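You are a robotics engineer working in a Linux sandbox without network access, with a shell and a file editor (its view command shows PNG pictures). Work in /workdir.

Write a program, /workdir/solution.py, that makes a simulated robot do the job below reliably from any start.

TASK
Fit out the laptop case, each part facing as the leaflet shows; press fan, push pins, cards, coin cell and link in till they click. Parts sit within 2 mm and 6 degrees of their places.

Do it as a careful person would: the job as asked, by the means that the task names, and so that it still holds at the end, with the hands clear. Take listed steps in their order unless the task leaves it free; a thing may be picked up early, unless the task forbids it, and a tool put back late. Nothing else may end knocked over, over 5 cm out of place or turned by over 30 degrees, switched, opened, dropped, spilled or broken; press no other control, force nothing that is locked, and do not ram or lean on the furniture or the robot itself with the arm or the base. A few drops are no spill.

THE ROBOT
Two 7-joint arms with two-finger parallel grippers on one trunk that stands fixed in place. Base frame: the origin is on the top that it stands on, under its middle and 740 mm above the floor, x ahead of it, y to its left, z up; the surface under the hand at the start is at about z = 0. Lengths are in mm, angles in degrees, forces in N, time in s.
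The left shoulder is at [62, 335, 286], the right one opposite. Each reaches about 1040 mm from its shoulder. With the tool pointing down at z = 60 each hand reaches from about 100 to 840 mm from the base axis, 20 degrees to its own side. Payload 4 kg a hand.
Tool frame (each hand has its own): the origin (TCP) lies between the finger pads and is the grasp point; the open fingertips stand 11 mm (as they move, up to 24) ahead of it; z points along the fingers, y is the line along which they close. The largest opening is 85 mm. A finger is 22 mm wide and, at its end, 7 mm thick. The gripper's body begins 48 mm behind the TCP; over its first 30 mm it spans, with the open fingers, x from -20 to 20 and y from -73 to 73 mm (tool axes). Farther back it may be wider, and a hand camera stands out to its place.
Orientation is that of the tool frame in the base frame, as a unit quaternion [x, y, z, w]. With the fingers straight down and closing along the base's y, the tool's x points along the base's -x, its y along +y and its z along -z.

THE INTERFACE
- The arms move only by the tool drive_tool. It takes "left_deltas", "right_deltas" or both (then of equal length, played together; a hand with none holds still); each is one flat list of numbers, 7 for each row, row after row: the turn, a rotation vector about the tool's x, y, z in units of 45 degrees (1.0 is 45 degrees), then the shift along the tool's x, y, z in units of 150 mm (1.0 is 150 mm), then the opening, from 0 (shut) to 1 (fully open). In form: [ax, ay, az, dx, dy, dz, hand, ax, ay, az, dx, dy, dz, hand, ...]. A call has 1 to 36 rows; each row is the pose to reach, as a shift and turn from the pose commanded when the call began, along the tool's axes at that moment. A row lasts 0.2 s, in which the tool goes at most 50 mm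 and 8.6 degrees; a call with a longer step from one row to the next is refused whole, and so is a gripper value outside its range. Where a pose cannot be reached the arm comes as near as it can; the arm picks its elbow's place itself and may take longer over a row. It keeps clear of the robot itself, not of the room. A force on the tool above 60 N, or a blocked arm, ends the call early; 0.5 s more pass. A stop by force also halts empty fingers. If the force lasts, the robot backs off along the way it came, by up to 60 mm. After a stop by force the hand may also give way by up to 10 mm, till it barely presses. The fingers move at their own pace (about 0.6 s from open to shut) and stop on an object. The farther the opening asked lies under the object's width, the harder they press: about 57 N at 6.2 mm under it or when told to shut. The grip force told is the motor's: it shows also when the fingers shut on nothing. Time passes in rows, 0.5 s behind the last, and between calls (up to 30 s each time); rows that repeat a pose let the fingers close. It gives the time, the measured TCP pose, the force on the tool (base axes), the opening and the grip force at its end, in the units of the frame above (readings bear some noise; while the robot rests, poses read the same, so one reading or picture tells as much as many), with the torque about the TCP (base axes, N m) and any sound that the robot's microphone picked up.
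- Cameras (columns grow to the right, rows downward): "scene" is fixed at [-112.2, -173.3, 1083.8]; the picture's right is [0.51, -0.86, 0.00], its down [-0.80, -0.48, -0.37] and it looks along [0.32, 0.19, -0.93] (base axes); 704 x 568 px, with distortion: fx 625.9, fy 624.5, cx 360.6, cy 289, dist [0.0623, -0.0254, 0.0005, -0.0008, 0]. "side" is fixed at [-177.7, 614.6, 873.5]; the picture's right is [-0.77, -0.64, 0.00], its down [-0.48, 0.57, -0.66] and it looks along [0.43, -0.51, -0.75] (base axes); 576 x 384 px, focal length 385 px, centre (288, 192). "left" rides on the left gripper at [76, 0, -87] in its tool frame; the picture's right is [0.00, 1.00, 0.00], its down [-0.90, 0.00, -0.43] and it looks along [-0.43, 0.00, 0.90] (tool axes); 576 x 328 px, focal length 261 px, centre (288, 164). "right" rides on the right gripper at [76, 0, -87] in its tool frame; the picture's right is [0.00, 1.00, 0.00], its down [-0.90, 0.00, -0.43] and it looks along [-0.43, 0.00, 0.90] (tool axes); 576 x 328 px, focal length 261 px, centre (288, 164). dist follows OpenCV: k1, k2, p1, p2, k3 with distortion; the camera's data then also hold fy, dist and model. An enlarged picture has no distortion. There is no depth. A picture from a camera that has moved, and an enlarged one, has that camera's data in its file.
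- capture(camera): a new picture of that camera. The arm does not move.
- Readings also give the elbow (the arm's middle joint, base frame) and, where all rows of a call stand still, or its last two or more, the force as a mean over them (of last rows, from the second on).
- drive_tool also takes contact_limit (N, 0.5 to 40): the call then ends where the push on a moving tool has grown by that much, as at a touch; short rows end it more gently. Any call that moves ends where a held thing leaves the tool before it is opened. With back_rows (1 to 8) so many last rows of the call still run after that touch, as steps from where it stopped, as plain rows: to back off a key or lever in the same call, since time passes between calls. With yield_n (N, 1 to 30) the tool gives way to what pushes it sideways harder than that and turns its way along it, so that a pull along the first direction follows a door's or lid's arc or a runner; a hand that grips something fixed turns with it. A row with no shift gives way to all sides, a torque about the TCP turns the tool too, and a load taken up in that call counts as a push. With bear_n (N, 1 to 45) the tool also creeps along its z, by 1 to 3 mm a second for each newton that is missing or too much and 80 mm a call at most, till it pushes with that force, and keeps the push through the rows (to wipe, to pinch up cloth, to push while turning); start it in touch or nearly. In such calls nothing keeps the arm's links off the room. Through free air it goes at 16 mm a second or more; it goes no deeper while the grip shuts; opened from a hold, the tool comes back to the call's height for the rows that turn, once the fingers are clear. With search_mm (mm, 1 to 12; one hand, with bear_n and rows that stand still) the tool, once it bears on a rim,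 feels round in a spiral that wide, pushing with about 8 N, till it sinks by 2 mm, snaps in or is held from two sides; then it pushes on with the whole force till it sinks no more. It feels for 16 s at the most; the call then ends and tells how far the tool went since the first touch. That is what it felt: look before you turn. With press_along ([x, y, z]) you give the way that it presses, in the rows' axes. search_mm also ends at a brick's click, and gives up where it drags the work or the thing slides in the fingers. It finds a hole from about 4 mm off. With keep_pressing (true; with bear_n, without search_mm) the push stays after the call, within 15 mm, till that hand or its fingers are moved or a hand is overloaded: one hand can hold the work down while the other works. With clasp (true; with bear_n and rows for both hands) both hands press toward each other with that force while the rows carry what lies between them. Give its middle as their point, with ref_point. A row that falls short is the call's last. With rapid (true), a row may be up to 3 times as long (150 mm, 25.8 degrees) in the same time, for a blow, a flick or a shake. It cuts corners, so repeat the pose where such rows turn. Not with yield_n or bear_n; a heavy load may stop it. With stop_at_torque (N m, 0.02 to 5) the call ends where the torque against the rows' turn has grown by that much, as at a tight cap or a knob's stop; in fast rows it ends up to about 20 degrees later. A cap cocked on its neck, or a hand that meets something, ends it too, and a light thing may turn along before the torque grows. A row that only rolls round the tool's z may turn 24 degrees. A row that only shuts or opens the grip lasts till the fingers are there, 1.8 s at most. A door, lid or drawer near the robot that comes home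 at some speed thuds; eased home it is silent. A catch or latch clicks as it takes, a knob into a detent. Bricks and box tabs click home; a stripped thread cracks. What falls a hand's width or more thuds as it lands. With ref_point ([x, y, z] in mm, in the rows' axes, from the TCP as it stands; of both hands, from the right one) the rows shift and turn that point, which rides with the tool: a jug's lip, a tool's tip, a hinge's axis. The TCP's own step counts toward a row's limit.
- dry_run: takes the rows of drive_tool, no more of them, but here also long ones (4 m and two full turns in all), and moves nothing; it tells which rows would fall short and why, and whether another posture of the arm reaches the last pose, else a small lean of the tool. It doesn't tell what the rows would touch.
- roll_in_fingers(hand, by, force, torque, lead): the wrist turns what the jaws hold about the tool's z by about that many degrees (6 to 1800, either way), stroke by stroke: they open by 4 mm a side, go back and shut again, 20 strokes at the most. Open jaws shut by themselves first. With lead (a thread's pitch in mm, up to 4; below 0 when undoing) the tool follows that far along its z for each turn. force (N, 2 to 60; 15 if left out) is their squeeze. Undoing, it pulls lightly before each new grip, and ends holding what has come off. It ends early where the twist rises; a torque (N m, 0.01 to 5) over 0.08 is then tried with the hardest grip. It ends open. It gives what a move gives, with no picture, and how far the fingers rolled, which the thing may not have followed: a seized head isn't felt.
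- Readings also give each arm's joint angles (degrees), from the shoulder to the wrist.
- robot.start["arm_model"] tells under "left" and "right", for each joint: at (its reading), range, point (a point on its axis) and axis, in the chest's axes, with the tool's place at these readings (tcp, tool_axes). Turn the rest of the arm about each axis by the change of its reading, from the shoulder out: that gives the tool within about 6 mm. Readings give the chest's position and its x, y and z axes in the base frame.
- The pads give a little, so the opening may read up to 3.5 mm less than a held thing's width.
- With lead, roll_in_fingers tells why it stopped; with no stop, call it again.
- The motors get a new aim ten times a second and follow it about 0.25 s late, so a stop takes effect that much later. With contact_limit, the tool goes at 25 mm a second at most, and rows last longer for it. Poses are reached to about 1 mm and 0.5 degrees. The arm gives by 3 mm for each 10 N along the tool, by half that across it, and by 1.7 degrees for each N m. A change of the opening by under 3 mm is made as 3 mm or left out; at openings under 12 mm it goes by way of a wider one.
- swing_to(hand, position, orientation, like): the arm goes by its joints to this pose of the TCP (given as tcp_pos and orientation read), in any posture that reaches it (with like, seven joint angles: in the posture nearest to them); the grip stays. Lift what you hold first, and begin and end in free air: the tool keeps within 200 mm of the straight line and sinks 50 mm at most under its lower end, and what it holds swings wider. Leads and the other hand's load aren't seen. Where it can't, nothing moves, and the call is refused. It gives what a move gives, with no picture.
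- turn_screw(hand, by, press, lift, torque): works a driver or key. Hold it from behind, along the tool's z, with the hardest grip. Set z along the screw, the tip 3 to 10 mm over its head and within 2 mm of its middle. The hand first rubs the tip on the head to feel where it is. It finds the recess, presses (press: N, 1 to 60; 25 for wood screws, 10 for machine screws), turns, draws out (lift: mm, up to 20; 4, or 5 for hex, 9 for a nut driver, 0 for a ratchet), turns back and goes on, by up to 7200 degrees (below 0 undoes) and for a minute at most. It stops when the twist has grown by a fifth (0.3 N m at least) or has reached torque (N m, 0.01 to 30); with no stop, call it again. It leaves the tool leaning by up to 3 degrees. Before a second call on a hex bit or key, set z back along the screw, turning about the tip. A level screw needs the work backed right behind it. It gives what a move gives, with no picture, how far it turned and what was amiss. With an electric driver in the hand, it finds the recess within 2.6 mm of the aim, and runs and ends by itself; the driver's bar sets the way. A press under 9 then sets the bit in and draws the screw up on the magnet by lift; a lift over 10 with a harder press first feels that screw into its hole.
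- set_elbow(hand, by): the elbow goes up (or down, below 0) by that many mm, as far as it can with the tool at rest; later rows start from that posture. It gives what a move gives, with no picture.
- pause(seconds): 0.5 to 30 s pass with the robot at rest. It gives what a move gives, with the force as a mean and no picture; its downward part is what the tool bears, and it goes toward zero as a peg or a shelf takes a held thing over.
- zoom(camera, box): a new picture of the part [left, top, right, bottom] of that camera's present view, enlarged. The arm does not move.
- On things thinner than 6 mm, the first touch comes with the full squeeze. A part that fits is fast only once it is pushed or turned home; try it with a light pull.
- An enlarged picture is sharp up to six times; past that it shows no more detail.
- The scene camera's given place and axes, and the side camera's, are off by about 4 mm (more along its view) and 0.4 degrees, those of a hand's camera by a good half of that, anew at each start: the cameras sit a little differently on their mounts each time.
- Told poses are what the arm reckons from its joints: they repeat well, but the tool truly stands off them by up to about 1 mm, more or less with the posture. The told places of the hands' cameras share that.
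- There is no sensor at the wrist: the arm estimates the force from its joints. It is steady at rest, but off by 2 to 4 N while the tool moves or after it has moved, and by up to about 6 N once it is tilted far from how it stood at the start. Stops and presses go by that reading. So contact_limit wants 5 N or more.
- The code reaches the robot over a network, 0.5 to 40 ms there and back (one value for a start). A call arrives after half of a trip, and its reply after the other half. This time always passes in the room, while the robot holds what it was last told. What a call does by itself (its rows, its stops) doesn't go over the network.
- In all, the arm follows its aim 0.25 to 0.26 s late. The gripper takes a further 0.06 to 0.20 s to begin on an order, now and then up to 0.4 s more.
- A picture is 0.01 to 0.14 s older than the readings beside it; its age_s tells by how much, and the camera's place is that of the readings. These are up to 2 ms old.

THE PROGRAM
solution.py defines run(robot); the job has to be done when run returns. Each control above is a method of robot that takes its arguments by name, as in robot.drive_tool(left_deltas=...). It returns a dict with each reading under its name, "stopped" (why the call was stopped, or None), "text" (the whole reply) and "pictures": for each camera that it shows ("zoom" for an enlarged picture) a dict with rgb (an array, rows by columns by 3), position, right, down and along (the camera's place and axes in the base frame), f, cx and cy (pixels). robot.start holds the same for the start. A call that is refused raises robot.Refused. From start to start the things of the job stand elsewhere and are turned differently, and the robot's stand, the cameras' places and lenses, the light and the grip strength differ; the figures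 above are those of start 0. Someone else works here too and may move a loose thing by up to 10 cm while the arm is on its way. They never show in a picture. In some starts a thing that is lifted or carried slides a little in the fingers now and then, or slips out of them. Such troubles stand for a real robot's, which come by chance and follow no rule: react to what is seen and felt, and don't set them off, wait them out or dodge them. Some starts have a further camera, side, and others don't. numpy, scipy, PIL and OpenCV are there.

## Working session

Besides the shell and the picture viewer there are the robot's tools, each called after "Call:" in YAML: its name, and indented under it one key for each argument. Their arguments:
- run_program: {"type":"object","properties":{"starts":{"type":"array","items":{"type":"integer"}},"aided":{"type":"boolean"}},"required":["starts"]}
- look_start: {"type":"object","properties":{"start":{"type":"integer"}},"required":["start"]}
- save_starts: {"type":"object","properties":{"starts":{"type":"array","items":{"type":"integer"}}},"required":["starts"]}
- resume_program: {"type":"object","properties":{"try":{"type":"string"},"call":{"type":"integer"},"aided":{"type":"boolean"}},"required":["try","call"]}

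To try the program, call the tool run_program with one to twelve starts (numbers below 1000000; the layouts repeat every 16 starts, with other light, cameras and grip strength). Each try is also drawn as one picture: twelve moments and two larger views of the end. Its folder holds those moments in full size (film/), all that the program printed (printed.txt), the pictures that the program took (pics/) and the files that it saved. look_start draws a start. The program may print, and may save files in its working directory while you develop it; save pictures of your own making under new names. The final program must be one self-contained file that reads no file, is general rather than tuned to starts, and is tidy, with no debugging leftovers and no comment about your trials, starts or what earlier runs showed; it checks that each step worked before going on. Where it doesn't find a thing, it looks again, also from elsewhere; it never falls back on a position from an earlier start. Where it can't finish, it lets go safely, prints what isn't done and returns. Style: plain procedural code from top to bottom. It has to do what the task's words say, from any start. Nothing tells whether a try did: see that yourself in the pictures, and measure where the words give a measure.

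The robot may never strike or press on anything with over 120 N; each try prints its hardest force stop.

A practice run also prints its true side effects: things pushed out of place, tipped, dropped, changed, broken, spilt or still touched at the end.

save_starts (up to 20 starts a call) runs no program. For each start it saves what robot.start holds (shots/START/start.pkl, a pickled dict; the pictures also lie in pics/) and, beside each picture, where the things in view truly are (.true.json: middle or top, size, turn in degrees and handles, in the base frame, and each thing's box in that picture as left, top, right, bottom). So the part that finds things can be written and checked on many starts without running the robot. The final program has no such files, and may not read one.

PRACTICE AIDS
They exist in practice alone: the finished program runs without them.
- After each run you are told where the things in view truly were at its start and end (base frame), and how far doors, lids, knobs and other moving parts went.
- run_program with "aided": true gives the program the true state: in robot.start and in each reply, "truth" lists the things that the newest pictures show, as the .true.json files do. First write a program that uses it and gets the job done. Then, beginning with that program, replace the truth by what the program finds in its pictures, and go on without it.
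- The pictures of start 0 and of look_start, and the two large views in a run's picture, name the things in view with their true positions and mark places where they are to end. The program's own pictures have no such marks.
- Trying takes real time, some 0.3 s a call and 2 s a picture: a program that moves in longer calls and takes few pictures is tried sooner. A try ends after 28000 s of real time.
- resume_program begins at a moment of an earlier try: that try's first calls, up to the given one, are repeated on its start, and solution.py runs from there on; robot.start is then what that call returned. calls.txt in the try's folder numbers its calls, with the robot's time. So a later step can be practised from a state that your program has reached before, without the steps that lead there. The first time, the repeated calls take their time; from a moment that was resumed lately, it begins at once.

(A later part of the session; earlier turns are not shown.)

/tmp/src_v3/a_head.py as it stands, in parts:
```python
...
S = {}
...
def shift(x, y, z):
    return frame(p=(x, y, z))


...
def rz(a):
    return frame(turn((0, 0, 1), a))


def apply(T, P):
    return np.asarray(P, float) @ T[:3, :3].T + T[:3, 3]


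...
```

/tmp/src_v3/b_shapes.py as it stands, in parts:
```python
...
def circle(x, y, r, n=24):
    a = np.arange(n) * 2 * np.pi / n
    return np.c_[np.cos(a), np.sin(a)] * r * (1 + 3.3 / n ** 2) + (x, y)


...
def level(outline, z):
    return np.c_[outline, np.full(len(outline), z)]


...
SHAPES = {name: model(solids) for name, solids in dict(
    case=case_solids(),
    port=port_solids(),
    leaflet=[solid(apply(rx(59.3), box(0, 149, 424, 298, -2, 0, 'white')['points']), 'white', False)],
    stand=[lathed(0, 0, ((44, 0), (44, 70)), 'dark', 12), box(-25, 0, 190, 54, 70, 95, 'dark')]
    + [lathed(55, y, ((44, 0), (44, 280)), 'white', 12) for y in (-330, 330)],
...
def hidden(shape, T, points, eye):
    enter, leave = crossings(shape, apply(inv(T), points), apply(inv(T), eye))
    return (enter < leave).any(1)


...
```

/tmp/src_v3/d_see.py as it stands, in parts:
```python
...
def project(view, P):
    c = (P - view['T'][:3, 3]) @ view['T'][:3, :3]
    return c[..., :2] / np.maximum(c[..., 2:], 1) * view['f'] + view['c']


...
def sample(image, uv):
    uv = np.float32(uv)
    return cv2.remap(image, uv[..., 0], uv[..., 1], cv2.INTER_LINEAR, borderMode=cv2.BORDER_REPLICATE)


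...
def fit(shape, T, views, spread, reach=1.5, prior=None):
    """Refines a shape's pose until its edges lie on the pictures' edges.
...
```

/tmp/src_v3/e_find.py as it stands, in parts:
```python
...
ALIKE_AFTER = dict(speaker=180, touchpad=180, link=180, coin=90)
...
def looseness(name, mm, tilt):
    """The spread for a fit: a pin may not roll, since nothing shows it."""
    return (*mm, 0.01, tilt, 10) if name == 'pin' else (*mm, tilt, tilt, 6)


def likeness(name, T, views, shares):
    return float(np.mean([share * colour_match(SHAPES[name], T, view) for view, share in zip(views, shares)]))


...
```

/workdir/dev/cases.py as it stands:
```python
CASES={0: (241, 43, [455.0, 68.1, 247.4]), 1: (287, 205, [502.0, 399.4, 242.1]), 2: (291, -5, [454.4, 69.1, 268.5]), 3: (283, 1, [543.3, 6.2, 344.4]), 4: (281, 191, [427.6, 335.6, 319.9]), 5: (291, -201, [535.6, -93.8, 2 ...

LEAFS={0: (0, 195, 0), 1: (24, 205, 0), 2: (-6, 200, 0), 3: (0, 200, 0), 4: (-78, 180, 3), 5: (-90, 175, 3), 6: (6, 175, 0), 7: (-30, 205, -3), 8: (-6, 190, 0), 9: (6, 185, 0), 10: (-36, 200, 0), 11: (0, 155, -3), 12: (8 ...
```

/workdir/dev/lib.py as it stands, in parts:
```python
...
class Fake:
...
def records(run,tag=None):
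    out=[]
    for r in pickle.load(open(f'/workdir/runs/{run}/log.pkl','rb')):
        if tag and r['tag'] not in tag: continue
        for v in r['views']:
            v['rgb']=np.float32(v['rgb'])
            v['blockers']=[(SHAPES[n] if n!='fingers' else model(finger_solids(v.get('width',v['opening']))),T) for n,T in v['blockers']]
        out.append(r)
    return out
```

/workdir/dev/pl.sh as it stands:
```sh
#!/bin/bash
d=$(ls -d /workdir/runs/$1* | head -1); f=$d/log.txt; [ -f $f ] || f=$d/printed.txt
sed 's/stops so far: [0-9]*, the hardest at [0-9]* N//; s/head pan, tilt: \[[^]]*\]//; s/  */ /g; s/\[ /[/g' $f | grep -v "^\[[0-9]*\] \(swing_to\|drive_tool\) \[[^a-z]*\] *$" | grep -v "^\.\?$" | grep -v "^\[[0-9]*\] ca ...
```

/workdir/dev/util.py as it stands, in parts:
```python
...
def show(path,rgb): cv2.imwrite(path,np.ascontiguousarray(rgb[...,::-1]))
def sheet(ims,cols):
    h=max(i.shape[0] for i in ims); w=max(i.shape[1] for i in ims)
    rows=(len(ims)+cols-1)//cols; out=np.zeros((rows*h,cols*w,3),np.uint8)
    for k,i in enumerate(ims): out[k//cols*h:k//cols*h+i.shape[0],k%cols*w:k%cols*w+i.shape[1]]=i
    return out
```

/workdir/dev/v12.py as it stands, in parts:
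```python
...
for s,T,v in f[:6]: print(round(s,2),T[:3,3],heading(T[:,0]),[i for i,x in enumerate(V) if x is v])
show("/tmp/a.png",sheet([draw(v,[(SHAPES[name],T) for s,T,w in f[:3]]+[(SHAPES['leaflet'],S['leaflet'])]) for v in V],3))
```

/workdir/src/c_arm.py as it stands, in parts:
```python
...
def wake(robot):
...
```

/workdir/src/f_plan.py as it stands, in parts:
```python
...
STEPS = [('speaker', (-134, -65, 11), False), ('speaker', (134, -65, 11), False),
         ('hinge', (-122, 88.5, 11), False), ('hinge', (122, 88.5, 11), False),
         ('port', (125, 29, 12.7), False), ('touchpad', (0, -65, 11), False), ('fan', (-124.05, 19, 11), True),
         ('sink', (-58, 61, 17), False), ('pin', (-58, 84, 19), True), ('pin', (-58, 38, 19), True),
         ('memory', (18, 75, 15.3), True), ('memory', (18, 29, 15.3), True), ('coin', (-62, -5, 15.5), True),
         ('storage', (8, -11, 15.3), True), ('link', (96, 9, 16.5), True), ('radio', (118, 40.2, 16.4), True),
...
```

```bash
cd /workdir; bash dev/pl.sh 027_start8 200 | grep -v refused | awk '/====== 9 pin/{c++} /====== 10 mem/{c=0} c==1' ; grep "seek pin" runs/027_start8/log.txt | head -1; bash dev/pl.sh 027_start15 200 | grep -v refused | awk '/====== 9 pin/{c++} /====== 11 mem/{c=0} c==1'; bash dev/pl.sh 027_start15 200 | grep -v refused | awk '/====== 16/{c++} c==1'
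```

```text
[664] ====== 9 pin
[690] locate 67 pin 0.16 [204.8 123.4 29. ] yaw 166 lean 33.4 moved 4 TRUE(368,-143,21 yaw 100 tilt 0 z[14, 28])
[719] locate 69 pin 0.6 [173.5 -645.6 8.1] yaw -81 lean 29.9 moved 5 TRUE(173,-648,12 yaw -171 tilt 90 z[5, 18])
[751] locate 71 pin 0.34 [371.5 281.8 13.4] yaw 83 lean 24.0 moved 2 TRUE(368,-143,21 yaw 100 tilt 0 z[14, 28])
[773] locate 73 pin 0.26 [355.4 187. 18.4] yaw 81 lean 35.0 moved 1 TRUE(368,-143,21 yaw 100 tilt 0 z[14, 28])
[853] seek pin 0.86(374,-308,21) 0.78(373,-338,21) 0.52(173,-649,21) 0.67(250,-653,8)
[874] locate 75 pin 0.72 [372.9 -307.5 10.9] yaw 88 lean 89.6 moved 1 TRUE(368,-143,21 yaw 100 tilt 0 z[14, 28])
[903] locate 77 pin 0.57 [373.2 -336.4 10.4] yaw 89 lean 19.2 moved 1 TRUE(368,-143,21 yaw 100 tilt 0 z[14, 28])
[939] locate 79 pin 0.37 [252.4 -651.4 18.2] yaw 80 lean 108.5 moved 3 TRUE(173,-648,12 yaw -171 tilt 90 z[5, 18])
[962] locate 81 pin 0.87 [173.4 -645.8 10.1] yaw -81 lean 3.4 moved 3 TRUE(173,-648,12 yaw -171 tilt 90 z[5, 18])
[962] failed: no pin was found within reach
[974] locate 83 pin 0.88 [173.4 -646.2 12.6] yaw -81 lean 0.3 moved 0 TRUE(173,-648,12 yaw -171 tilt 90 z[5, 18])
[974] PLAN right tilt 10 cost 1.73 square rise 0.0 spread 8.0 
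[980] lower short 0.44 lat [0.13 0.08] F [-0.7, -0.3, -3.1] False
[983] picked 10.5 28.2
[996] inhand 84 pin [-0.34 -0.09 0.18 -0.01 -0.71 0.01] [0.9]
[1003] EASE short 0.62 [0.28 -0.08] [-3.7 1.5 -0.6]
[1016] CHECK 88 [0.4 2.19 1.25] [1. 0.87] TRUE(323,-142,22 yaw -76 tilt 0 z[15, 29])
[1021] lower short 0.08 lat [-0.7 -0.04] F [-1.3, 0.1, -1.4] False
[1025] drive_tool [321.91 -141.92 49.37] [-3.0, -1.4, 7.2] heard: snap
[1031] press right True [-3 -1 7]@[-0.5 0.1 0.2]SNAP
[136] seek pin 1.00(574,-640,19) 0.84(207,120,18) 0.81(169,-647,18) 0.63(374,282,5) 0.60(356,186,6)
[659] ====== 9 pin
[680] locate 69 pin 0.94 [340. -403.8 7.3] yaw -98 lean 0.5 moved 4 TRUE(340,-404,6 yaw 81 tilt 90 z[0, 11])
[680] PLAN right tilt 10 cost 1.83 square rise 0.0 spread 8.0 
[684] lower short -0.13 lat [-0.07 0.11] F [-1.5, -1.0, 1.4] False
[687] picked 10.9 33.1
[698] inhand 70 pin [-3.13 -0.22 0.61 -0.03 -2.4 0.19] [0.84]
[700] inhand 72 pin [-0. -0.09 0.1 -0.03 0.25 0.12] [0.79]
[707] EASE short 0.97 [0.55 -0.06] [-0.2 -1.3 3. ]
[721] CHECK 76 None [0.14 0.43] TRUE(322,-136,25 yaw 179 tilt 90 z[20, 31])
[721] failed: the part is not home
[768] locate 78 pin 0.95 [322. -138. 25.3] yaw 90 lean 0.3 moved 4 TRUE(322,-136,25 yaw 179 tilt 90 z[20, 31])
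[777] locate 80 pin 0.79 [322.3 -138.4 25.1] yaw 90 lean 0.3 moved 0 TRUE(322,-136,25 yaw 179 tilt 90 z[20, 31])
[777] PLAN left tilt 10 cost 1.65 square rise 0.0 spread 8.0 
[781] lower short 0.08 lat [-0.1 0.04] F [0.2, 0.9, -0.5] False
[784] picked 10.9 33.2
[791] inhand 81 pin [-1.45 0.09 -1.37 0.03 -2.01 -0.08] [0.84]
[792] inhand 83 pin [0.14 0.01 0.16 0.03 0.47 -0.08] [0.81]
[799] EASE short 0.25 [0.68 0.05] [-1.1 0.4 -0.5]
[812] CHECK 87 [0.32 2.32 1.29] [0.94 0.87] TRUE(322,-142,22 yaw 154 tilt 0 z[15, 29])
[817] lower short -0.65 lat [0.75 -0.75] F [0.2, 0.9, 0.4] False
[824] drive_tool [322.88 -143.75 48.52] [-0.7, 3.4, 8.8] heard: snap
[829] press left True [-1 2 7]@[0.9 -1.3 0.3] [-1 3 9]@[0.6 -0.6 -0.5]SNAP
[829] ====== 10 memory
[866] locate 89 memory 0.93 [303. -513.7 14. ] yaw -96 lean 0.4 moved 1 TRUE(302,-513,15 yaw -96 tilt 0 z[13, 17])
[866] PLAN right tilt 0 cost 1.54 (0, 0, True) rise 0.0 spread 8.0 
[870] lower short -0.16 lat [0.07 0.02] F [0.2, -0.4, 0.5] False
[873] picked 29.9 16.1
[876] swing_to [369.65 -373.78 58.77] [-1.1, -1.9, 1.0] stopped (right hand): the held thing left the tool; the commanded pose is now the measured one
[876] failed: stopped on the way
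[890] changes 90 0.053
[890] seek memory 0.83(238,-505,3) 0.52(374,-372,-0) 0.35(370,-391,0)
[912] locate 92 memory 0.72 [369. -373.7 14.3] yaw -93 lean 19.0 moved 6 TRUE(369,-374,16 yaw -93 tilt 24 z[0, 32])
[920] locate 94 memory 0.96 [368.8 -374.3 15.5] yaw -93 lean 23.3 moved 1 TRUE(369,-374,16 yaw -93 tilt 24 z[0, 32])
[920] PLAN right tilt 23 cost 1.36 (0, 0, True) rise 0.0 spread 8.0 
[923] lower short 0.36 lat [0.5 0.19] F [-0.8, -1.8, 0.6] False
[926] picked 29.9 20.2
[934] inhand 95 memory [-0.33 0.05 0.25 0.15 0.95 -0.02] [0.87]
[937] lower short 0.4 lat [-0.07 -0.12] F [-1.1, -1.6, 1.4] False
[945] CHECK 99 [0.28 2.07 1.76] [0.94 0.83] TRUE(359,-218,19 yaw -90 tilt 0 z[17, 20])
[951] lower short -0.11 lat [0.12 -0.02] F [0.8, -1.4, 1.4] False
[960] drive_tool [359.64 -219.36 42.74] [-0.4, -3.4, 35.4] heard: snap
[963] press right True [1 -2 5]@[0.5 0.1 -0.6] [0 -2 28]@[0.9 -0. -1.4] [-1 -2 33]@[1. -0. -1.4] [0 -3 35]@[0.7 -0.5 -2.2]SNAP
[1306] ====== 16 battery
[1328] locate 142 battery 0.88 [476.3 164.3 12.1] yaw -93 lean 0.4 moved 1 TRUE(475,159,16 yaw -93 tilt 0 z[13, 19])
[1328] PLAN left tilt 0 cost 0.27 (0, 0, True) rise 0.0 spread 8.0 
[1332] lower short -0.34 lat [0.58 -0.47] F [-1.2, 0.8, -0.4] False
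[1334] picked 54.1 17.0
[1341] inhand 143 battery [-0.15 0.36 0.28 -0.23 -0.74 -0.02] [0.97]
[1343] drive_tool [218.88 -201.69 46.23] [0.5, -0.2, 0.7] stopped in row 2 (left hand): the held thing left the tool; the commanded pose is now the measured one
[1343] failed: stopped above the seat
[1358] changes 145 0.260
[1358] seek battery 0.88(222,-202,16) 0.50(222,-131,14) 0.46(258,-220,9) 0.46(276,-157,18)
[1375] locate 147 battery 0.89 [221.9 -201.1 16.1] yaw -90 lean 4.9 moved 1 TRUE(221,-207,20 yaw -90 tilt 5 z[14, 25])
[1375] PLAN left tilt 5 cost 0.05 (0, 0, True) rise 0.0 spread 8.0 
[1379] lower short -0.08 lat [-0.03 -0.13] F [-0.4, 0.4, -0.2] False
[1382] picked 54.1 16.5
[1385] inhand 148 battery [-0.18 0.39 -0.12 -0.13 -0.28 -0.03] [0.95]
[1388] lower short 0.61 lat [-0.31 -0.09] F [-0.9, 1.8, -1.5] False
[1396] CHECK 152 [0.66 0.51 0.43] [0.97 0.95] TRUE(219,-207,18 yaw -90 tilt 1 z[14, 23])
[1423] astray []
```

```bash
cd /workdir; bash dev/pl.sh 027_start9 200 | grep -v refused | awk '/====== 8 pin/{c++} /====== 9 pin/{c=0} c==1'; bash dev/pl.sh 027_start9 220 | grep -v refused | awk '/====== 11 mem/{c++} /====== 12/{c=0} c==1'; grep "seek mem" runs/027_start9/log.txt | head -1;  bash dev/pl.sh 027_start11 220 | grep -v refused | awk '/====== 11 mem/{c++} /====== 12/{c=0} c==1'
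```

```text
[561] ====== 8 pin
[587] locate 66 pin 0.96 [495.6 -264.8 7.4] yaw -160 lean 0.1 moved 2 TRUE(494,-264,6 yaw 19 tilt 90 z[0, 11])
[587] PLAN right tilt 10 cost 1.62 square rise 0.0 spread 8.0 
[591] lower short -0.15 lat [-0.2 0. ] F [-1.9, -0.2, 1.1] False
[594] picked 10.8 26.7
[608] inhand 67 pin [0.37 -0.16 1.89 0.03 8.69 0.24] [0.88]
[608] failed: the part cannot be lined up
[626] lower short 0.08 lat [-0.24 -0.42] F [-1.1, 0.5, -0.6] False
[634] locate 70 pin 0.73 [109.6 173.6 7.5] yaw -46 lean 0.1 moved 2 TRUE(110,173,5 yaw 45 tilt 90 z[-1, 12])
[634] PLAN right tilt 10 cost 1.67 square rise 0.0 spread 8.0 
[638] lower short 0.02 lat [0.06 0.13] F [0.3, -0.8, 0.9] False
[641] picked 10.3 27.2
[654] inhand 71 pin [0.1 -0.04 0.28 0. -0.8 0.06] [0.93]
[661] EASE short 0.92 [-0.6 -0.23] [-2.1 -3.1 0.8]
[678] CHECK 75 [0.43 2.78 0.24] [0.84 0.84] TRUE(368,258,22 yaw -164 tilt 0 z[15, 29])
[683] lower short -0.02 lat [-0.14 -0.44] F [0.0, -1.0, 1.0] False
[691] drive_tool [369.12 257.78 49.62] [-1.1, -4.9, 14.7] heard: snap
[697] press right True [-1 -2 8]@[0.3 0.1 1.3] [-1 -3 10]@[0.4 0.2 1.3] [-1 -3 12]@[0.4 0.1 1.2] [-1 -5 15]@[0.1 -0.2 0.2]SNAP
[897] ====== 11 memory
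[923] locate 93 memory 0.03 [233.3 -46.8 11. ] yaw 100 lean 10.6 moved 5 TRUE(299,-49,15 yaw -79 tilt 0 z[13, 17])
[1007] seek memory 0.66(361,198,13) 0.60(296,-50,13) 0.52(296,-35,13) 0.29(379,107,13)
[1031] locate 95 memory 0.91 [359.1 181.6 16.4] yaw -90 lean 0.7 moved 16 TRUE(359,182,17 yaw -90 tilt 0 z[16, 19])
[1031] PLAN left tilt 8 cost 3.03 (1, 0, True) rise 0.6 spread 8.0 
[1036] lower short -0.06 lat [-0.01 -0.54] F [0.0, -0.2, 2.8] False
[1039] picked 68.0 17.8
[1041] swing_to [328.63 180.33 54.93] [-0.1, 0.8, 2.1] stopped (left hand): the held thing left the tool; the commanded pose is now the measured one
[1041] failed: stopped on the way
[1046] changes 96 0.054
[1046] seek memory 0.60(296,-50,13)
[1048] changes 97 0.256
[1048] seek memory 0.60(296,-50,13)
[1051] changes 98 0.050
[1051] seek memory 0.60(296,-50,13)
[1062] changes 99 0.025
[1062] seek memory 0.60(296,-50,13)
[1085] changes 100 0.139
[1085] seek memory 0.60(296,-50,13)
[1100] changes 101 0.174
[1100] seek memory 0.60(296,-50,13)
[1106] changes 102 0.047
[1106] seek memory 0.60(296,-50,13)
[1115] changes 103 0.045
[1115] seek memory 0.60(296,-50,13)
[1123] changes 104 0.016
[1123] seek memory 0.60(296,-50,13)
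[1135] changes 105 0.026
[1135] seek memory 0.60(296,-50,13)
[1153] locate 107 memory 0.92 [299.2 -49.6 13.7] yaw -80 lean 1.3 moved 3 TRUE(299,-49,15 yaw -79 tilt 0 z[13, 17])
[1153] PLAN right tilt 0 cost 1.17 (0, 0, True) rise 0.0 spread 8.0 
[1157] lower short -0.27 lat [-0.19 0.26] F [-0.2, 1.9, 0.1] False
[1160] picked 30.0 16.2
[1165] inhand 108 memory [-0.33 0.03 0.2 -0.06 0.52 -0.1 ] [0.77]
[1168] lower short 0.05 lat [0.11 0.15] F [0.1, 2.2, -0.9] False
[1176] CHECK 112 [0.44 0.64 0.49] [0.91 0.93] TRUE(313,182,19 yaw -90 tilt 0 z[17, 20])
[1182] lower short 0.12 lat [-0.17 -0.35] F [0.3, 0.2, 1.0] False
[1196] drive_tool [313.62 181.07 43.58] [-2.5, -4.7, 38.1] heard: snap
[1200] press right True [0 0 7]@[0.1 0. -0.2] [-2 -4 33]@[0. -0.1 -0.8] [-2 -5 36]@[0. 0. -1.] [-2 -5 38]@[0. -0.1 -1.9]SNAP
[136] seek memory 0.97(236,-58,5) 0.69(233,-42,3)
[948] ====== 11 memory
[964] locate 89 memory 0.82 [331.4 -234.4 13.8] yaw 90 lean 0.1 moved 3 TRUE(331,-235,15 yaw 90 tilt 0 z[13, 17])
[973] locate 91 memory 0.88 [331.6 -234.5 13.6] yaw 90 lean 0.6 moved 0 TRUE(331,-235,15 yaw 90 tilt 0 z[13, 17])
[973] PLAN left tilt 0 cost 1.41 (0, 0, True) rise 0.0 spread 8.0 
[977] lower short -0.03 lat [0.31 0.79] F [0.7, -1.8, 0.4] False
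[980] picked 30.0 15.6
[986] swing_to [313.57 -115.51 56.79] [0.0, -1.9, 1.6] stopped (left hand): the held thing left the tool; the commanded pose is now the measured one
[986] failed: stopped on the way
[991] changes 92 0.040
[991] seek memory 0.71(315,-142,0) 0.71(348,-140,-3) 0.70(332,-140,-3) 0.45(299,-139,-0)
[1002] locate 94 memory 0.82 [314.5 -142.5 0.4] yaw -178 lean 1.8 moved 1 TRUE(314,-143,2 yaw -178 tilt 0 z[0, 4])
[1025] locate 96 memory 0.92 [313.9 -143.1 0. ] yaw -178 lean 1.3 moved 1 TRUE(314,-143,2 yaw -178 tilt 0 z[0, 4])
[1057] locate 98 memory 0.61 [314. -139.3 1.5] yaw 2 lean 1.8 moved 34 TRUE(314,-143,2 yaw -178 tilt 0 z[0, 4])
[1095] locate 100 memory 0.63 [314.5 -139.1 0.7] yaw 2 lean 3.7 moved 1 TRUE(314,-143,2 yaw -178 tilt 0 z[0, 4])
[1095] PLAN left tilt 12 cost 5.11 (1, 0, True) rise 1.6 spread 8.0 
[1128] lower short -0.47 lat [-0.02 0.76] F [1.7, -1.0, 1.1] False
[1131] picked 68.0 16.3
[1140] inhand 101 memory [0.02 0.38 -0.2 2.08 0.14 0.1 ] [0.57]
[1142] inhand 103 memory [-0.01 -0.74 -0.61 -8.05 -0.01 -0.04] [0.52]
[1144] inhand 105 memory [0.03 0.69 0.08 5.23 -0.05 0.08] [0.5]
[1146] inhand 107 memory [0.04 0.24 0.11 2.89 0.1 0.03] [0.59]
[1150] lower short 0.2 lat [0.31 0.18] F [0.6, -2.6, 0.9] False
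[1157] CHECK 111 [0.54 0.78 4.18] [0.67 0.64] TRUE(260,32,19 yaw 90 tilt 5 z[16, 22])
[1163] lower short 0.02 lat [0.56 -0.47] F [0.6, 0.6, 1.3] False
[1181] press left False [0 1 6]@[0.6 -0.5 -0.3] [-1 7 50]@[0.8 -0.6 -1.1] [-1 6 52]@[0.8 -0.5 -1.1] [-2 5 54]@[0.8 -0.5 -1.1]
[1185] CHECK 114 [0.6 0.72 4.36] [0.67 0.62] TRUE(260,32,19 yaw 90 tilt 5 z[16, 22])
[1191] lower short -0.0 lat [-0. -0.64] F [0.4, -0.4, 2.7] False
[1208] press left False [0 1 7]@[-0. -0.4 -0.2] [-2 4 45]@[0.1 -0.6 -0.9] [-2 4 52]@[0.1 -0.6 -1. ] [-2 4 54]@[0.1 -0.6 -1. ]
[1212] CHECK 117 [0.68 4.89 5.98] [0.52 0.65] TRUE(260,32,19 yaw 90 tilt 5 z[16, 22])
[1212] failed: the part is not home
[1234] locate 119 memory 0.88 [259.4 31.9 17.1] yaw 90 lean 5.3 moved 4 TRUE(260,32,19 yaw 90 tilt 5 z[16, 22])
[1244] locate 121 memory 0.85 [259.5 32.4 18. ] yaw 90 lean 5.8 moved 1 TRUE(260,32,19 yaw 90 tilt 5 z[16, 22])
[1244] PLAN right tilt 14 cost 2.84 (1, 0, True) rise 0.0 spread 8.0 
[1248] lower short -0.24 lat [0.02 0.23] F [-1.1, 1.8, 5.0] False
[1251] picked 68.0 16.2
[1262] inhand 122 memory [0.01 0.31 -0.29 1.01 -0.04 0.15] [0.64]
[1265] lower short 0.63 lat [-0.18 -0.06] F [-1.4, 3.3, 4.6] False
[1274] CHECK 126 [0.46 0.59 1.6 ] [0.93 0.9 ] TRUE(264,32,19 yaw -90 tilt 0 z[17, 20])
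[1280] lower short 0.78 lat [0.82 -0.05] F [0.0, 4.9, 4.9] False
[1289] drive_tool [264.88 32.46 42.93] [-3.3, -1.1, 38.0] heard: snap
[1292] press right True [0 4 10]@[0.8 -0.1 0.6] [-2 0 29]@[0.9 0.4 -0.1] [-2 0 33]@[0.8 0.4 -0.1] [-3 -1 38]@[0.5 0.1 -1.1]SNAP
```

```bash
cd /workdir; cat > dev/v14.py <<'E'
exec(open('/workdir/dev/lib.py').read())
wake(Fake(0)); res={}
def turned(name,T,views):
    mid=(SHAPES[name]['points'].min(0)+SHAPES[name]['points'].max(0))/2; best=(0,T)
    for a,(x,y) in product((90,180,270) if name=='fan' else (180,),[(0,0),*circle(0,0,3.5,4)]):
        U,sh=fit(SHAPES[name],T@shift(mid[0]+x,mid[1]+y,0)@rz(a)@shift(-mid[0],-mid[1],0),views,looseness(name,(4,4,4),6),1.8)
        best=max(best,(likeness(name,U,views,sh),U),key=lambda r:r[0])
    return best
for run in sys.argv[1:]:
    for r in records(run,['locate']):
        n=r['name']
        if n in ALIKE_AFTER or n=='pin' or r['r'][0]<0.5: continue
        S['white']=r['white']; s,U=turned(n,r['r'][1],r['views'])
        res.setdefault(n,[]).append(f"{r['r'][0]:.2f}/{s:.2f}"+(f"!{run[-2:]}:{r['n']}" if s>r['r'][0]-.08 else ''))
for n in res: print(n,*res[n])
E
time python3 dev/v14.py 027_start8 027_start9 027_start11 027_start12 027_start14 027_start15
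```

```text
hinge 0.88/0.46 0.76/0.46 0.71/0.46 0.72/0.49 0.85/0.41 0.63/0.48 0.74/0.38 0.78/0.36 0.70/0.36 0.69/0.38 0.63/0.42 0.59/0.31 0.82/0.35 0.75/0.36 0.71/0.32 0.79/0.53 0.54/0.61!12:29 0.75/0.70!12:33 0.83/0.55 0.82/0.37 0.51/0.44!12:39 0.83/0.43 0.73/0.46 0.72/0.75!12:45 0.86/0.40 0.79/0.76!12:49 0.76/0.48 0.71/0.64!12:53 0.81/0.36 0.78/0.49 0.76/0.42 0.96/0.49 0.77/0.42
port 0.85/0.14 0.78/0.13 0.78/0.14 0.76/0.13 0.80/0.15 0.79/0.14
fan 0.99/0.58 0.99/0.59 0.95/0.54 0.99/0.60 0.99/0.59 0.96/0.57
sink 0.83/0.27 0.78/0.29 0.76/0.31 0.76/0.18 0.83/0.31 0.88/0.33
memory 0.93/0.60 0.91/0.55 0.93/0.61 0.86/0.49 0.91/0.58 0.92/0.54 0.72/0.43 0.82/0.43 0.88/0.56 0.82/0.57 0.92/0.68 0.61/0.85!11:98 0.63/0.85!11:100 0.88/0.58 0.85/0.68 0.91/0.55 0.89/0.54 0.95/0.60 0.94/0.57 0.93/0.56 0.72/0.68!15:92 0.96/0.68 0.93/0.57 0.92/0.56
storage 0.95/0.39 0.80/0.35 0.91/0.39 0.92/0.38 0.90/0.36 0.80/0.34 0.91/0.38 0.85/0.37
radio 0.85/0.46 0.89/0.48 0.90/0.46 0.84/0.40 0.82/0.45 0.87/0.48
battery 0.93/0.47 0.90/0.38 0.79/0.29 0.86/0.35 0.91/0.38 0.86/0.37 0.88/0.43 0.89/0.40
real	1m8.713s
user	2m3.909s
sys	0m1.933s
```

```bash
cd /workdir; cat > dev/v15.py <<'E'
exec(open('/workdir/dev/lib.py').read())
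wake(Fake(0))
def hole_near(point, view):
    """The shift from a point on the heat sink to the round dark spot near it, or 0 if none shows."""
    offsets_ = level(np.mgrid[-9:9.1:0.25, -9:9.1:0.25].reshape(2, -1).T, 0)
    eye, radius = view['T'][:3, 3], norm(offsets_, axis=1).reshape(73, 73)
    shown = ~np.any([hidden(shape, T, point + offsets_, eye) for shape, T in (view['blockers'][0], view['blockers'][-1])], axis=0)
    shown = cv2.erode(np.float32(shown.reshape(73, 73)), np.ones((3, 3)))
    bright = np.log(sample(view['rgb'], project(view, point + offsets_).reshape(73, 73, 2)).mean(2) + 8)
    means = []
    for kernel in (radius < 2.3, (radius > 2.8) & (radius < 3.8)):
        kernel = np.float32(kernel / kernel.sum())
        seen = cv2.filter2D(shown, -1, kernel)
        means.append(np.where(seen > 0.4, cv2.filter2D(bright * shown, -1, kernel) / (seen + 1e-6), np.nan))
    contrast = np.nan_to_num(means[1] - means[0]) * (radius < 4.5)
    return offsets_[contrast.argmax()], contrast.max(), bright*shown
ims=[]
for run in sys.argv[1:]:
    R=records(run,['case','inhand']); last=None
    for r in R:
        if r['tag']=='case' and last is not None and last['tag']=='inhand' and last['name']=='pin':
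            v=r['views'][0]; pts=[apply(r['r'],STEPS[k][1]) for k in (8,9)]
            pin=v['blockers'][-1][1][:3,3]; p=min(pts,key=lambda p:norm(p-pin))
            t=time.time(); d,c,im=hole_near(p,v)
            print(run,r['n'],d[:2],round(c,2),'pin above',round(pin[2]-p[2],1),round(time.time()-t,2))
            im=cv2.resize(np.uint8(np.clip((np.exp(im)-8)*1.5,0,255)),None,fx=2,fy=2); im=np.dstack([im]*3)
            cv2.circle(im,(int(d[1]*8+73),int(d[0]*8+73)),20,(0,255,0)); cv2.putText(im,f"{run[-2:]}:{r['n']} {c:.1f}",(2,12),0,.4,(255,255,0)); ims.append(im)
        last=r
show('/tmp/a.png',sheet(ims,10))
E
python3 dev/v15.py 027_start8 027_start9 027_start11 027_start12 027_start14 027_start15 026_start18 021_start21 021_start22 019_start4 019_start10 2>&1 | cut -c1-80 | paste - - 
```

```text
027_start8 62 [-0.25  0.25] 1.82 pin above 11.0 0.04	027_start8 85 [-0.25  0.75] 1.56 pin above 11.2 0.02
027_start9 68 [-0.75 -0.75] 0.29 pin above 11.1 0.04	027_start9 72 [0.5  0.25] 1.51 pin above 10.7 0.03
027_start9 81 [0. 0.] 1.73 pin above 11.1 0.02	027_start11 67 [ 0.25 -0.25] 1.34 pin above 10.8 0.03
027_start11 77 [0.25 0.  ] 1.32 pin above 11.0 0.01	027_start12 87 [ 4.  -0.5] 1.54 pin above 11.3 0.03
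027_start12 89 [ 2.75 -1.25] 0.2 pin above 11.6 0.02	027_start12 91 [ 1.  -0.5] 1.51 pin above 13.0 0.01
027_start12 93 [ 3.75 -0.75] 1.66 pin above 11.9 0.01	027_start12 95 [-3.   -0.75] 0.24 pin above 10.0 0.02
027_start12 97 [ 4.  -0.5] 1.63 pin above 10.0 0.01	027_start12 99 [-0.75 -1.  ] 0.23 pin above 9.9 0.01
027_start12 101 [-2.   -0.75] 0.2 pin above 11.3 0.01	027_start12 103 [-2. -1.] 0.18 pin above 11.8 0.01
027_start12 105 [ 3.   -0.25] 0.95 pin above 12.4 0.01	027_start12 109 [ 3.75 -0.5 ] 1.63 pin above 12.9 0.01
027_start12 111 [ 2.5  -0.75] 0.36 pin above 12.0 0.02	027_start12 113 [ 3.75 -0.25] 1.51 pin above 11.7 0.01
027_start12 115 [ 3.5  -0.25] 1.47 pin above 12.4 0.01	027_start12 117 [3. 0.] 0.97 pin above 11.9 0.01
027_start12 119 [-2.25 -2.  ] 0.18 pin above 11.6 0.01	027_start12 121 [-1.25  0.25] 0.17 pin above 12.4 0.01
027_start12 125 [ 3.75 -0.25] 1.58 pin above 11.8 0.02	027_start12 127 [ 2.25 -0.25] 0.41 pin above 11.8 0.01
027_start12 129 [ 0.5  -0.25] 1.54 pin above 12.4 0.01	027_start12 143 [0.25 0.  ] 1.41 pin above 11.5 0.01
027_start14 68 [ 0. -1.] 1.82 pin above 11.8 0.02	027_start14 77 [-0.25 -0.25] 1.81 pin above 11.2 0.03
027_start15 64 [ 0.   -0.25] 1.77 pin above 10.9 0.02	027_start15 71 [0.   0.25] 0.95 pin above 8.2 0.04
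027_start15 73 [-0.25  0.5 ] 1.26 pin above 10.1 0.03	027_start15 82 [0. 0.] 1.82 pin above 9.8 0.02
027_start15 84 [0.25 0.  ] 1.67 pin above 10.7 0.02	026_start18 4 [ 0.5  -0.25] 1.9 pin above 11.9 0.02
026_start18 13 [0.25 0.5 ] 1.67 pin above 11.6 0.01	021_start21 70 [ 0.25 -0.5 ] 1.76 pin above 10.7 0.05
021_start21 72 [ 0.25 -0.5 ] 1.85 pin above 9.8 0.04	021_start21 79 [0.   0.75] 1.49 pin above 10.4 0.05
021_start21 81 [-0.25  0.75] 1.41 pin above 10.0 0.05	021_start21 83 [-0.25  0.75] 1.49 pin above 10.5 0.02
021_start22 70 [ 0.5  -0.25] 1.42 pin above 11.4 0.02	021_start22 79 [-0.25  0.5 ] 1.68 pin above 12.2 0.01
021_start22 81 [-0.25  0.5 ] 1.75 pin above 11.3 0.01	021_start22 83 [-0.25  0.25] 1.63 pin above 11.9 0.01
021_start22 85 [-0.25  0.25] 1.67 pin above 11.7 0.01	021_start22 87 [-0.25  0.25] 1.67 pin above 11.6 0.01
021_start22 89 [-0.25  0.25] 1.66 pin above 11.7 0.01	021_start22 91 [-0.25  0.25] 1.76 pin above 11.8 0.02
021_start22 95 [0. 0.] 1.85 pin above 11.5 0.01	021_start22 97 [-0.25  0.  ] 1.85 pin above 11.5 0.01
021_start22 99 [0. 0.] 1.81 pin above 12.2 0.01	021_start22 101 [-0.25  0.  ] 1.85 pin above 12.3 0.01
021_start22 103 [-0.25  0.  ] 1.86 pin above 11.8 0.01	021_start22 105 [0. 0.] 1.71 pin above 12.0 0.01
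021_start22 107 [0.25 0.  ] 1.84 pin above 11.2 0.02	021_start22 111 [0. 0.] 1.83 pin above 11.3 0.02
021_start22 113 [0. 0.] 1.71 pin above 12.1 0.02	021_start22 115 [0. 0.] 1.79 pin above 12.3 0.01
021_start22 117 [0. 0.] 1.87 pin above 11.9 0.01	021_start22 119 [0. 0.] 1.76 pin above 12.1 0.01
021_start22 121 [0. 0.] 1.83 pin above 11.7 0.01	021_start22 123 [0. 0.] 1.75 pin above 11.6 0.02
021_start22 127 [0. 0.] 1.82 pin above 11.3 0.02	021_start22 129 [0. 0.] 1.75 pin above 11.8 0.02
021_start22 131 [-0.25  0.  ] 1.77 pin above 12.8 0.02	021_start22 133 [0. 0.] 1.75 pin above 11.8 0.02
021_start22 135 [0. 0.] 1.83 pin above 11.4 0.02	021_start22 137 [0. 0.] 1.83 pin above 11.9 0.01
021_start22 139 [-0.25  0.  ] 1.77 pin above 12.0 0.02	021_start22 143 [0. 0.] 1.8 pin above 12.1 0.02
021_start22 145 [0. 0.] 1.83 pin above 11.1 0.02	021_start22 147 [-0.25  0.  ] 1.79 pin above 12.8 0.01
021_start22 149 [-0.25  0.  ] 1.86 pin above 11.4 0.01	021_start22 151 [0. 0.] 1.79 pin above 11.7 0.02
021_start22 153 [0. 0.] 1.8 pin above 11.7 0.02	021_start22 155 [0. 0.] 1.69 pin above 11.4 0.02
021_start22 159 [0. 0.] 1.65 pin above 12.2 0.02	021_start22 161 [0. 0.] 1.69 pin above 11.4 0.01
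021_start22 163 [0. 0.] 1.73 pin above 12.9 0.02	021_start22 165 [-0.25  0.  ] 1.88 pin above 11.9 0.02
021_start22 167 [0. 0.] 1.78 pin above 10.9 0.02	021_start22 169 [0.25 0.  ] 1.7 pin above 9.1 0.02
021_start22 171 [0. 0.] 1.85 pin above 9.8 0.01	021_start22 173 [0. 0.] 1.8 pin above 11.7 0.01
021_start22 175 [0. 0.] 1.76 pin above 11.8 0.02	021_start22 179 [0. 0.] 1.74 pin above 11.6 0.02
021_start22 181 [0.   0.25] 1.83 pin above 12.2 0.02	021_start22 183 [0. 0.] 1.7 pin above 11.8 0.02
021_start22 185 [0. 0.] 1.82 pin above 12.2 0.01	021_start22 187 [0. 0.] 1.7 pin above 11.0 0.02
021_start22 189 [0. 0.] 1.88 pin above 11.6 0.02	021_start22 191 [0. 0.] 1.86 pin above 11.6 0.01
021_start22 195 [-0.25  0.  ] 1.81 pin above 11.2 0.02	021_start22 197 [0.   0.25] 1.79 pin above 12.4 0.01
021_start22 199 [0. 0.] 1.73 pin above 11.9 0.02	021_start22 201 [0. 0.] 1.81 pin above 11.9 0.02
021_start22 203 [0.   0.25] 1.73 pin above 11.0 0.02	021_start22 205 [0.   0.25] 1.73 pin above 11.7 0.02
021_start22 207 [0.   0.25] 1.79 pin above 11.7 0.02	021_start22 211 [0.   0.25] 1.72 pin above 11.7 0.02
021_start22 213 [0.   0.25] 1.7 pin above 12.3 0.02	021_start22 215 [0.   0.25] 1.79 pin above 12.0 0.01
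021_start22 217 [0.   0.25] 1.93 pin above 12.0 0.01	021_start22 219 [-0.25  0.25] 1.86 pin above 11.2 0.02
021_start22 221 [0.   0.25] 1.8 pin above 11.7 0.02	021_start22 223 [0.   0.25] 1.8 pin above 12.0 0.01
021_start22 227 [0.   0.25] 1.72 pin above 11.5 0.01	021_start22 229 [0.   0.25] 1.74 pin above 11.7 0.01
021_start22 231 [0.   0.25] 1.82 pin above 11.9 0.02	021_start22 233 [0.   0.25] 1.84 pin above 11.2 0.02
021_start22 235 [0.   0.25] 1.81 pin above 12.0 0.02	021_start22 237 [0.25 0.25] 1.67 pin above 12.1 0.02
021_start22 239 [0.   0.25] 1.76 pin above 11.5 0.02	021_start22 308 [0.   0.25] 1.85 pin above 14.1 0.02
021_start22 310 [0.   0.25] 1.89 pin above 14.4 0.02	021_start22 312 [0.   0.25] 1.81 pin above 13.9 0.02
021_start22 314 [0.   0.25] 1.77 pin above 13.6 0.02	021_start22 316 [0.   0.25] 1.83 pin above 13.9 0.02
021_start22 318 [0.   0.25] 1.75 pin above 14.3 0.02	021_start22 320 [0.   0.25] 1.73 pin above 14.3 0.02
021_start22 324 [0. 0.] 1.78 pin above 14.0 0.02	021_start22 326 [0.   0.25] 1.83 pin above 14.2 0.02
021_start22 328 [0.   0.25] 1.84 pin above 14.1 0.01	021_start22 330 [0.   0.25] 1.8 pin above 13.8 0.02
021_start22 332 [0.   0.25] 1.8 pin above 13.9 0.02	021_start22 334 [0.   0.25] 1.79 pin above 14.3 0.02
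021_start22 336 [0.   0.25] 1.77 pin above 14.1 0.02	021_start22 340 [0.   0.25] 1.67 pin above 14.5 0.02
021_start22 342 [0. 0.] 1.82 pin above 13.8 0.02	021_start22 344 [0. 0.] 1.81 pin above 14.1 0.02
021_start22 346 [0.   0.25] 1.85 pin above 14.0 0.02	021_start22 348 [0.   0.25] 1.73 pin above 14.4 0.02
021_start22 350 [0.   0.25] 1.67 pin above 13.9 0.01	021_start22 352 [0.   0.25] 1.65 pin above 14.7 0.01
021_start22 354 [0.   0.25] 1.75 pin above 14.2 0.01	021_start22 356 [0.   0.25] 1.77 pin above 14.1 0.02
021_start22 360 [0.   0.25] 1.74 pin above 14.3 0.02	021_start22 362 [0.   0.25] 1.85 pin above 13.9 0.02
021_start22 364 [0.   0.25] 1.83 pin above 14.9 0.02	021_start22 366 [0.   0.25] 1.79 pin above 13.1 0.02
021_start22 368 [0.   0.25] 1.83 pin above 14.2 0.02	021_start22 370 [0.   0.25] 1.76 pin above 14.0 0.01
021_start22 372 [0. 0.] 1.81 pin above 14.1 0.01	021_start22 374 [0.   0.25] 1.81 pin above 14.4 0.02
019_start4 88 [0.5 0.5] 1.45 pin above 11.5 0.03	019_start4 90 [0.5 1.5] 1.48 pin above 11.6 0.02
019_start4 92 [-3.   -3.25] 0.07 pin above 7.9 0.03	019_start4 94 [-3.5  -2.75] 0.12 pin above 6.3 0.01
019_start4 96 [-3.25 -3.  ] 0.14 pin above 6.1 0.02	019_start4 105 [0.5 0. ] 1.56 pin above 11.9 0.02
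019_start4 107 [-0.25  4.25] 0.21 pin above 13.6 0.02	019_start4 111 [-0.25  0.  ] 1.79 pin above 11.1 0.02
019_start4 113 [0. 0.] 1.87 pin above 10.0 0.02	019_start10 62 [0. 0.] 1.51 pin above 11.1 0.02
019_start10 83 [-0.25  0.  ] 1.43 pin above 11.4 0.02	019_start10 85 [-0.25  0.25] 1.65 pin above 11.0 0.02
019_start10 87 [-0.25  0.  ] 1.85 pin above 12.4 0.01	019_start10 106 [-0.5  0. ] 1.74 pin above 11.2 0.01
```

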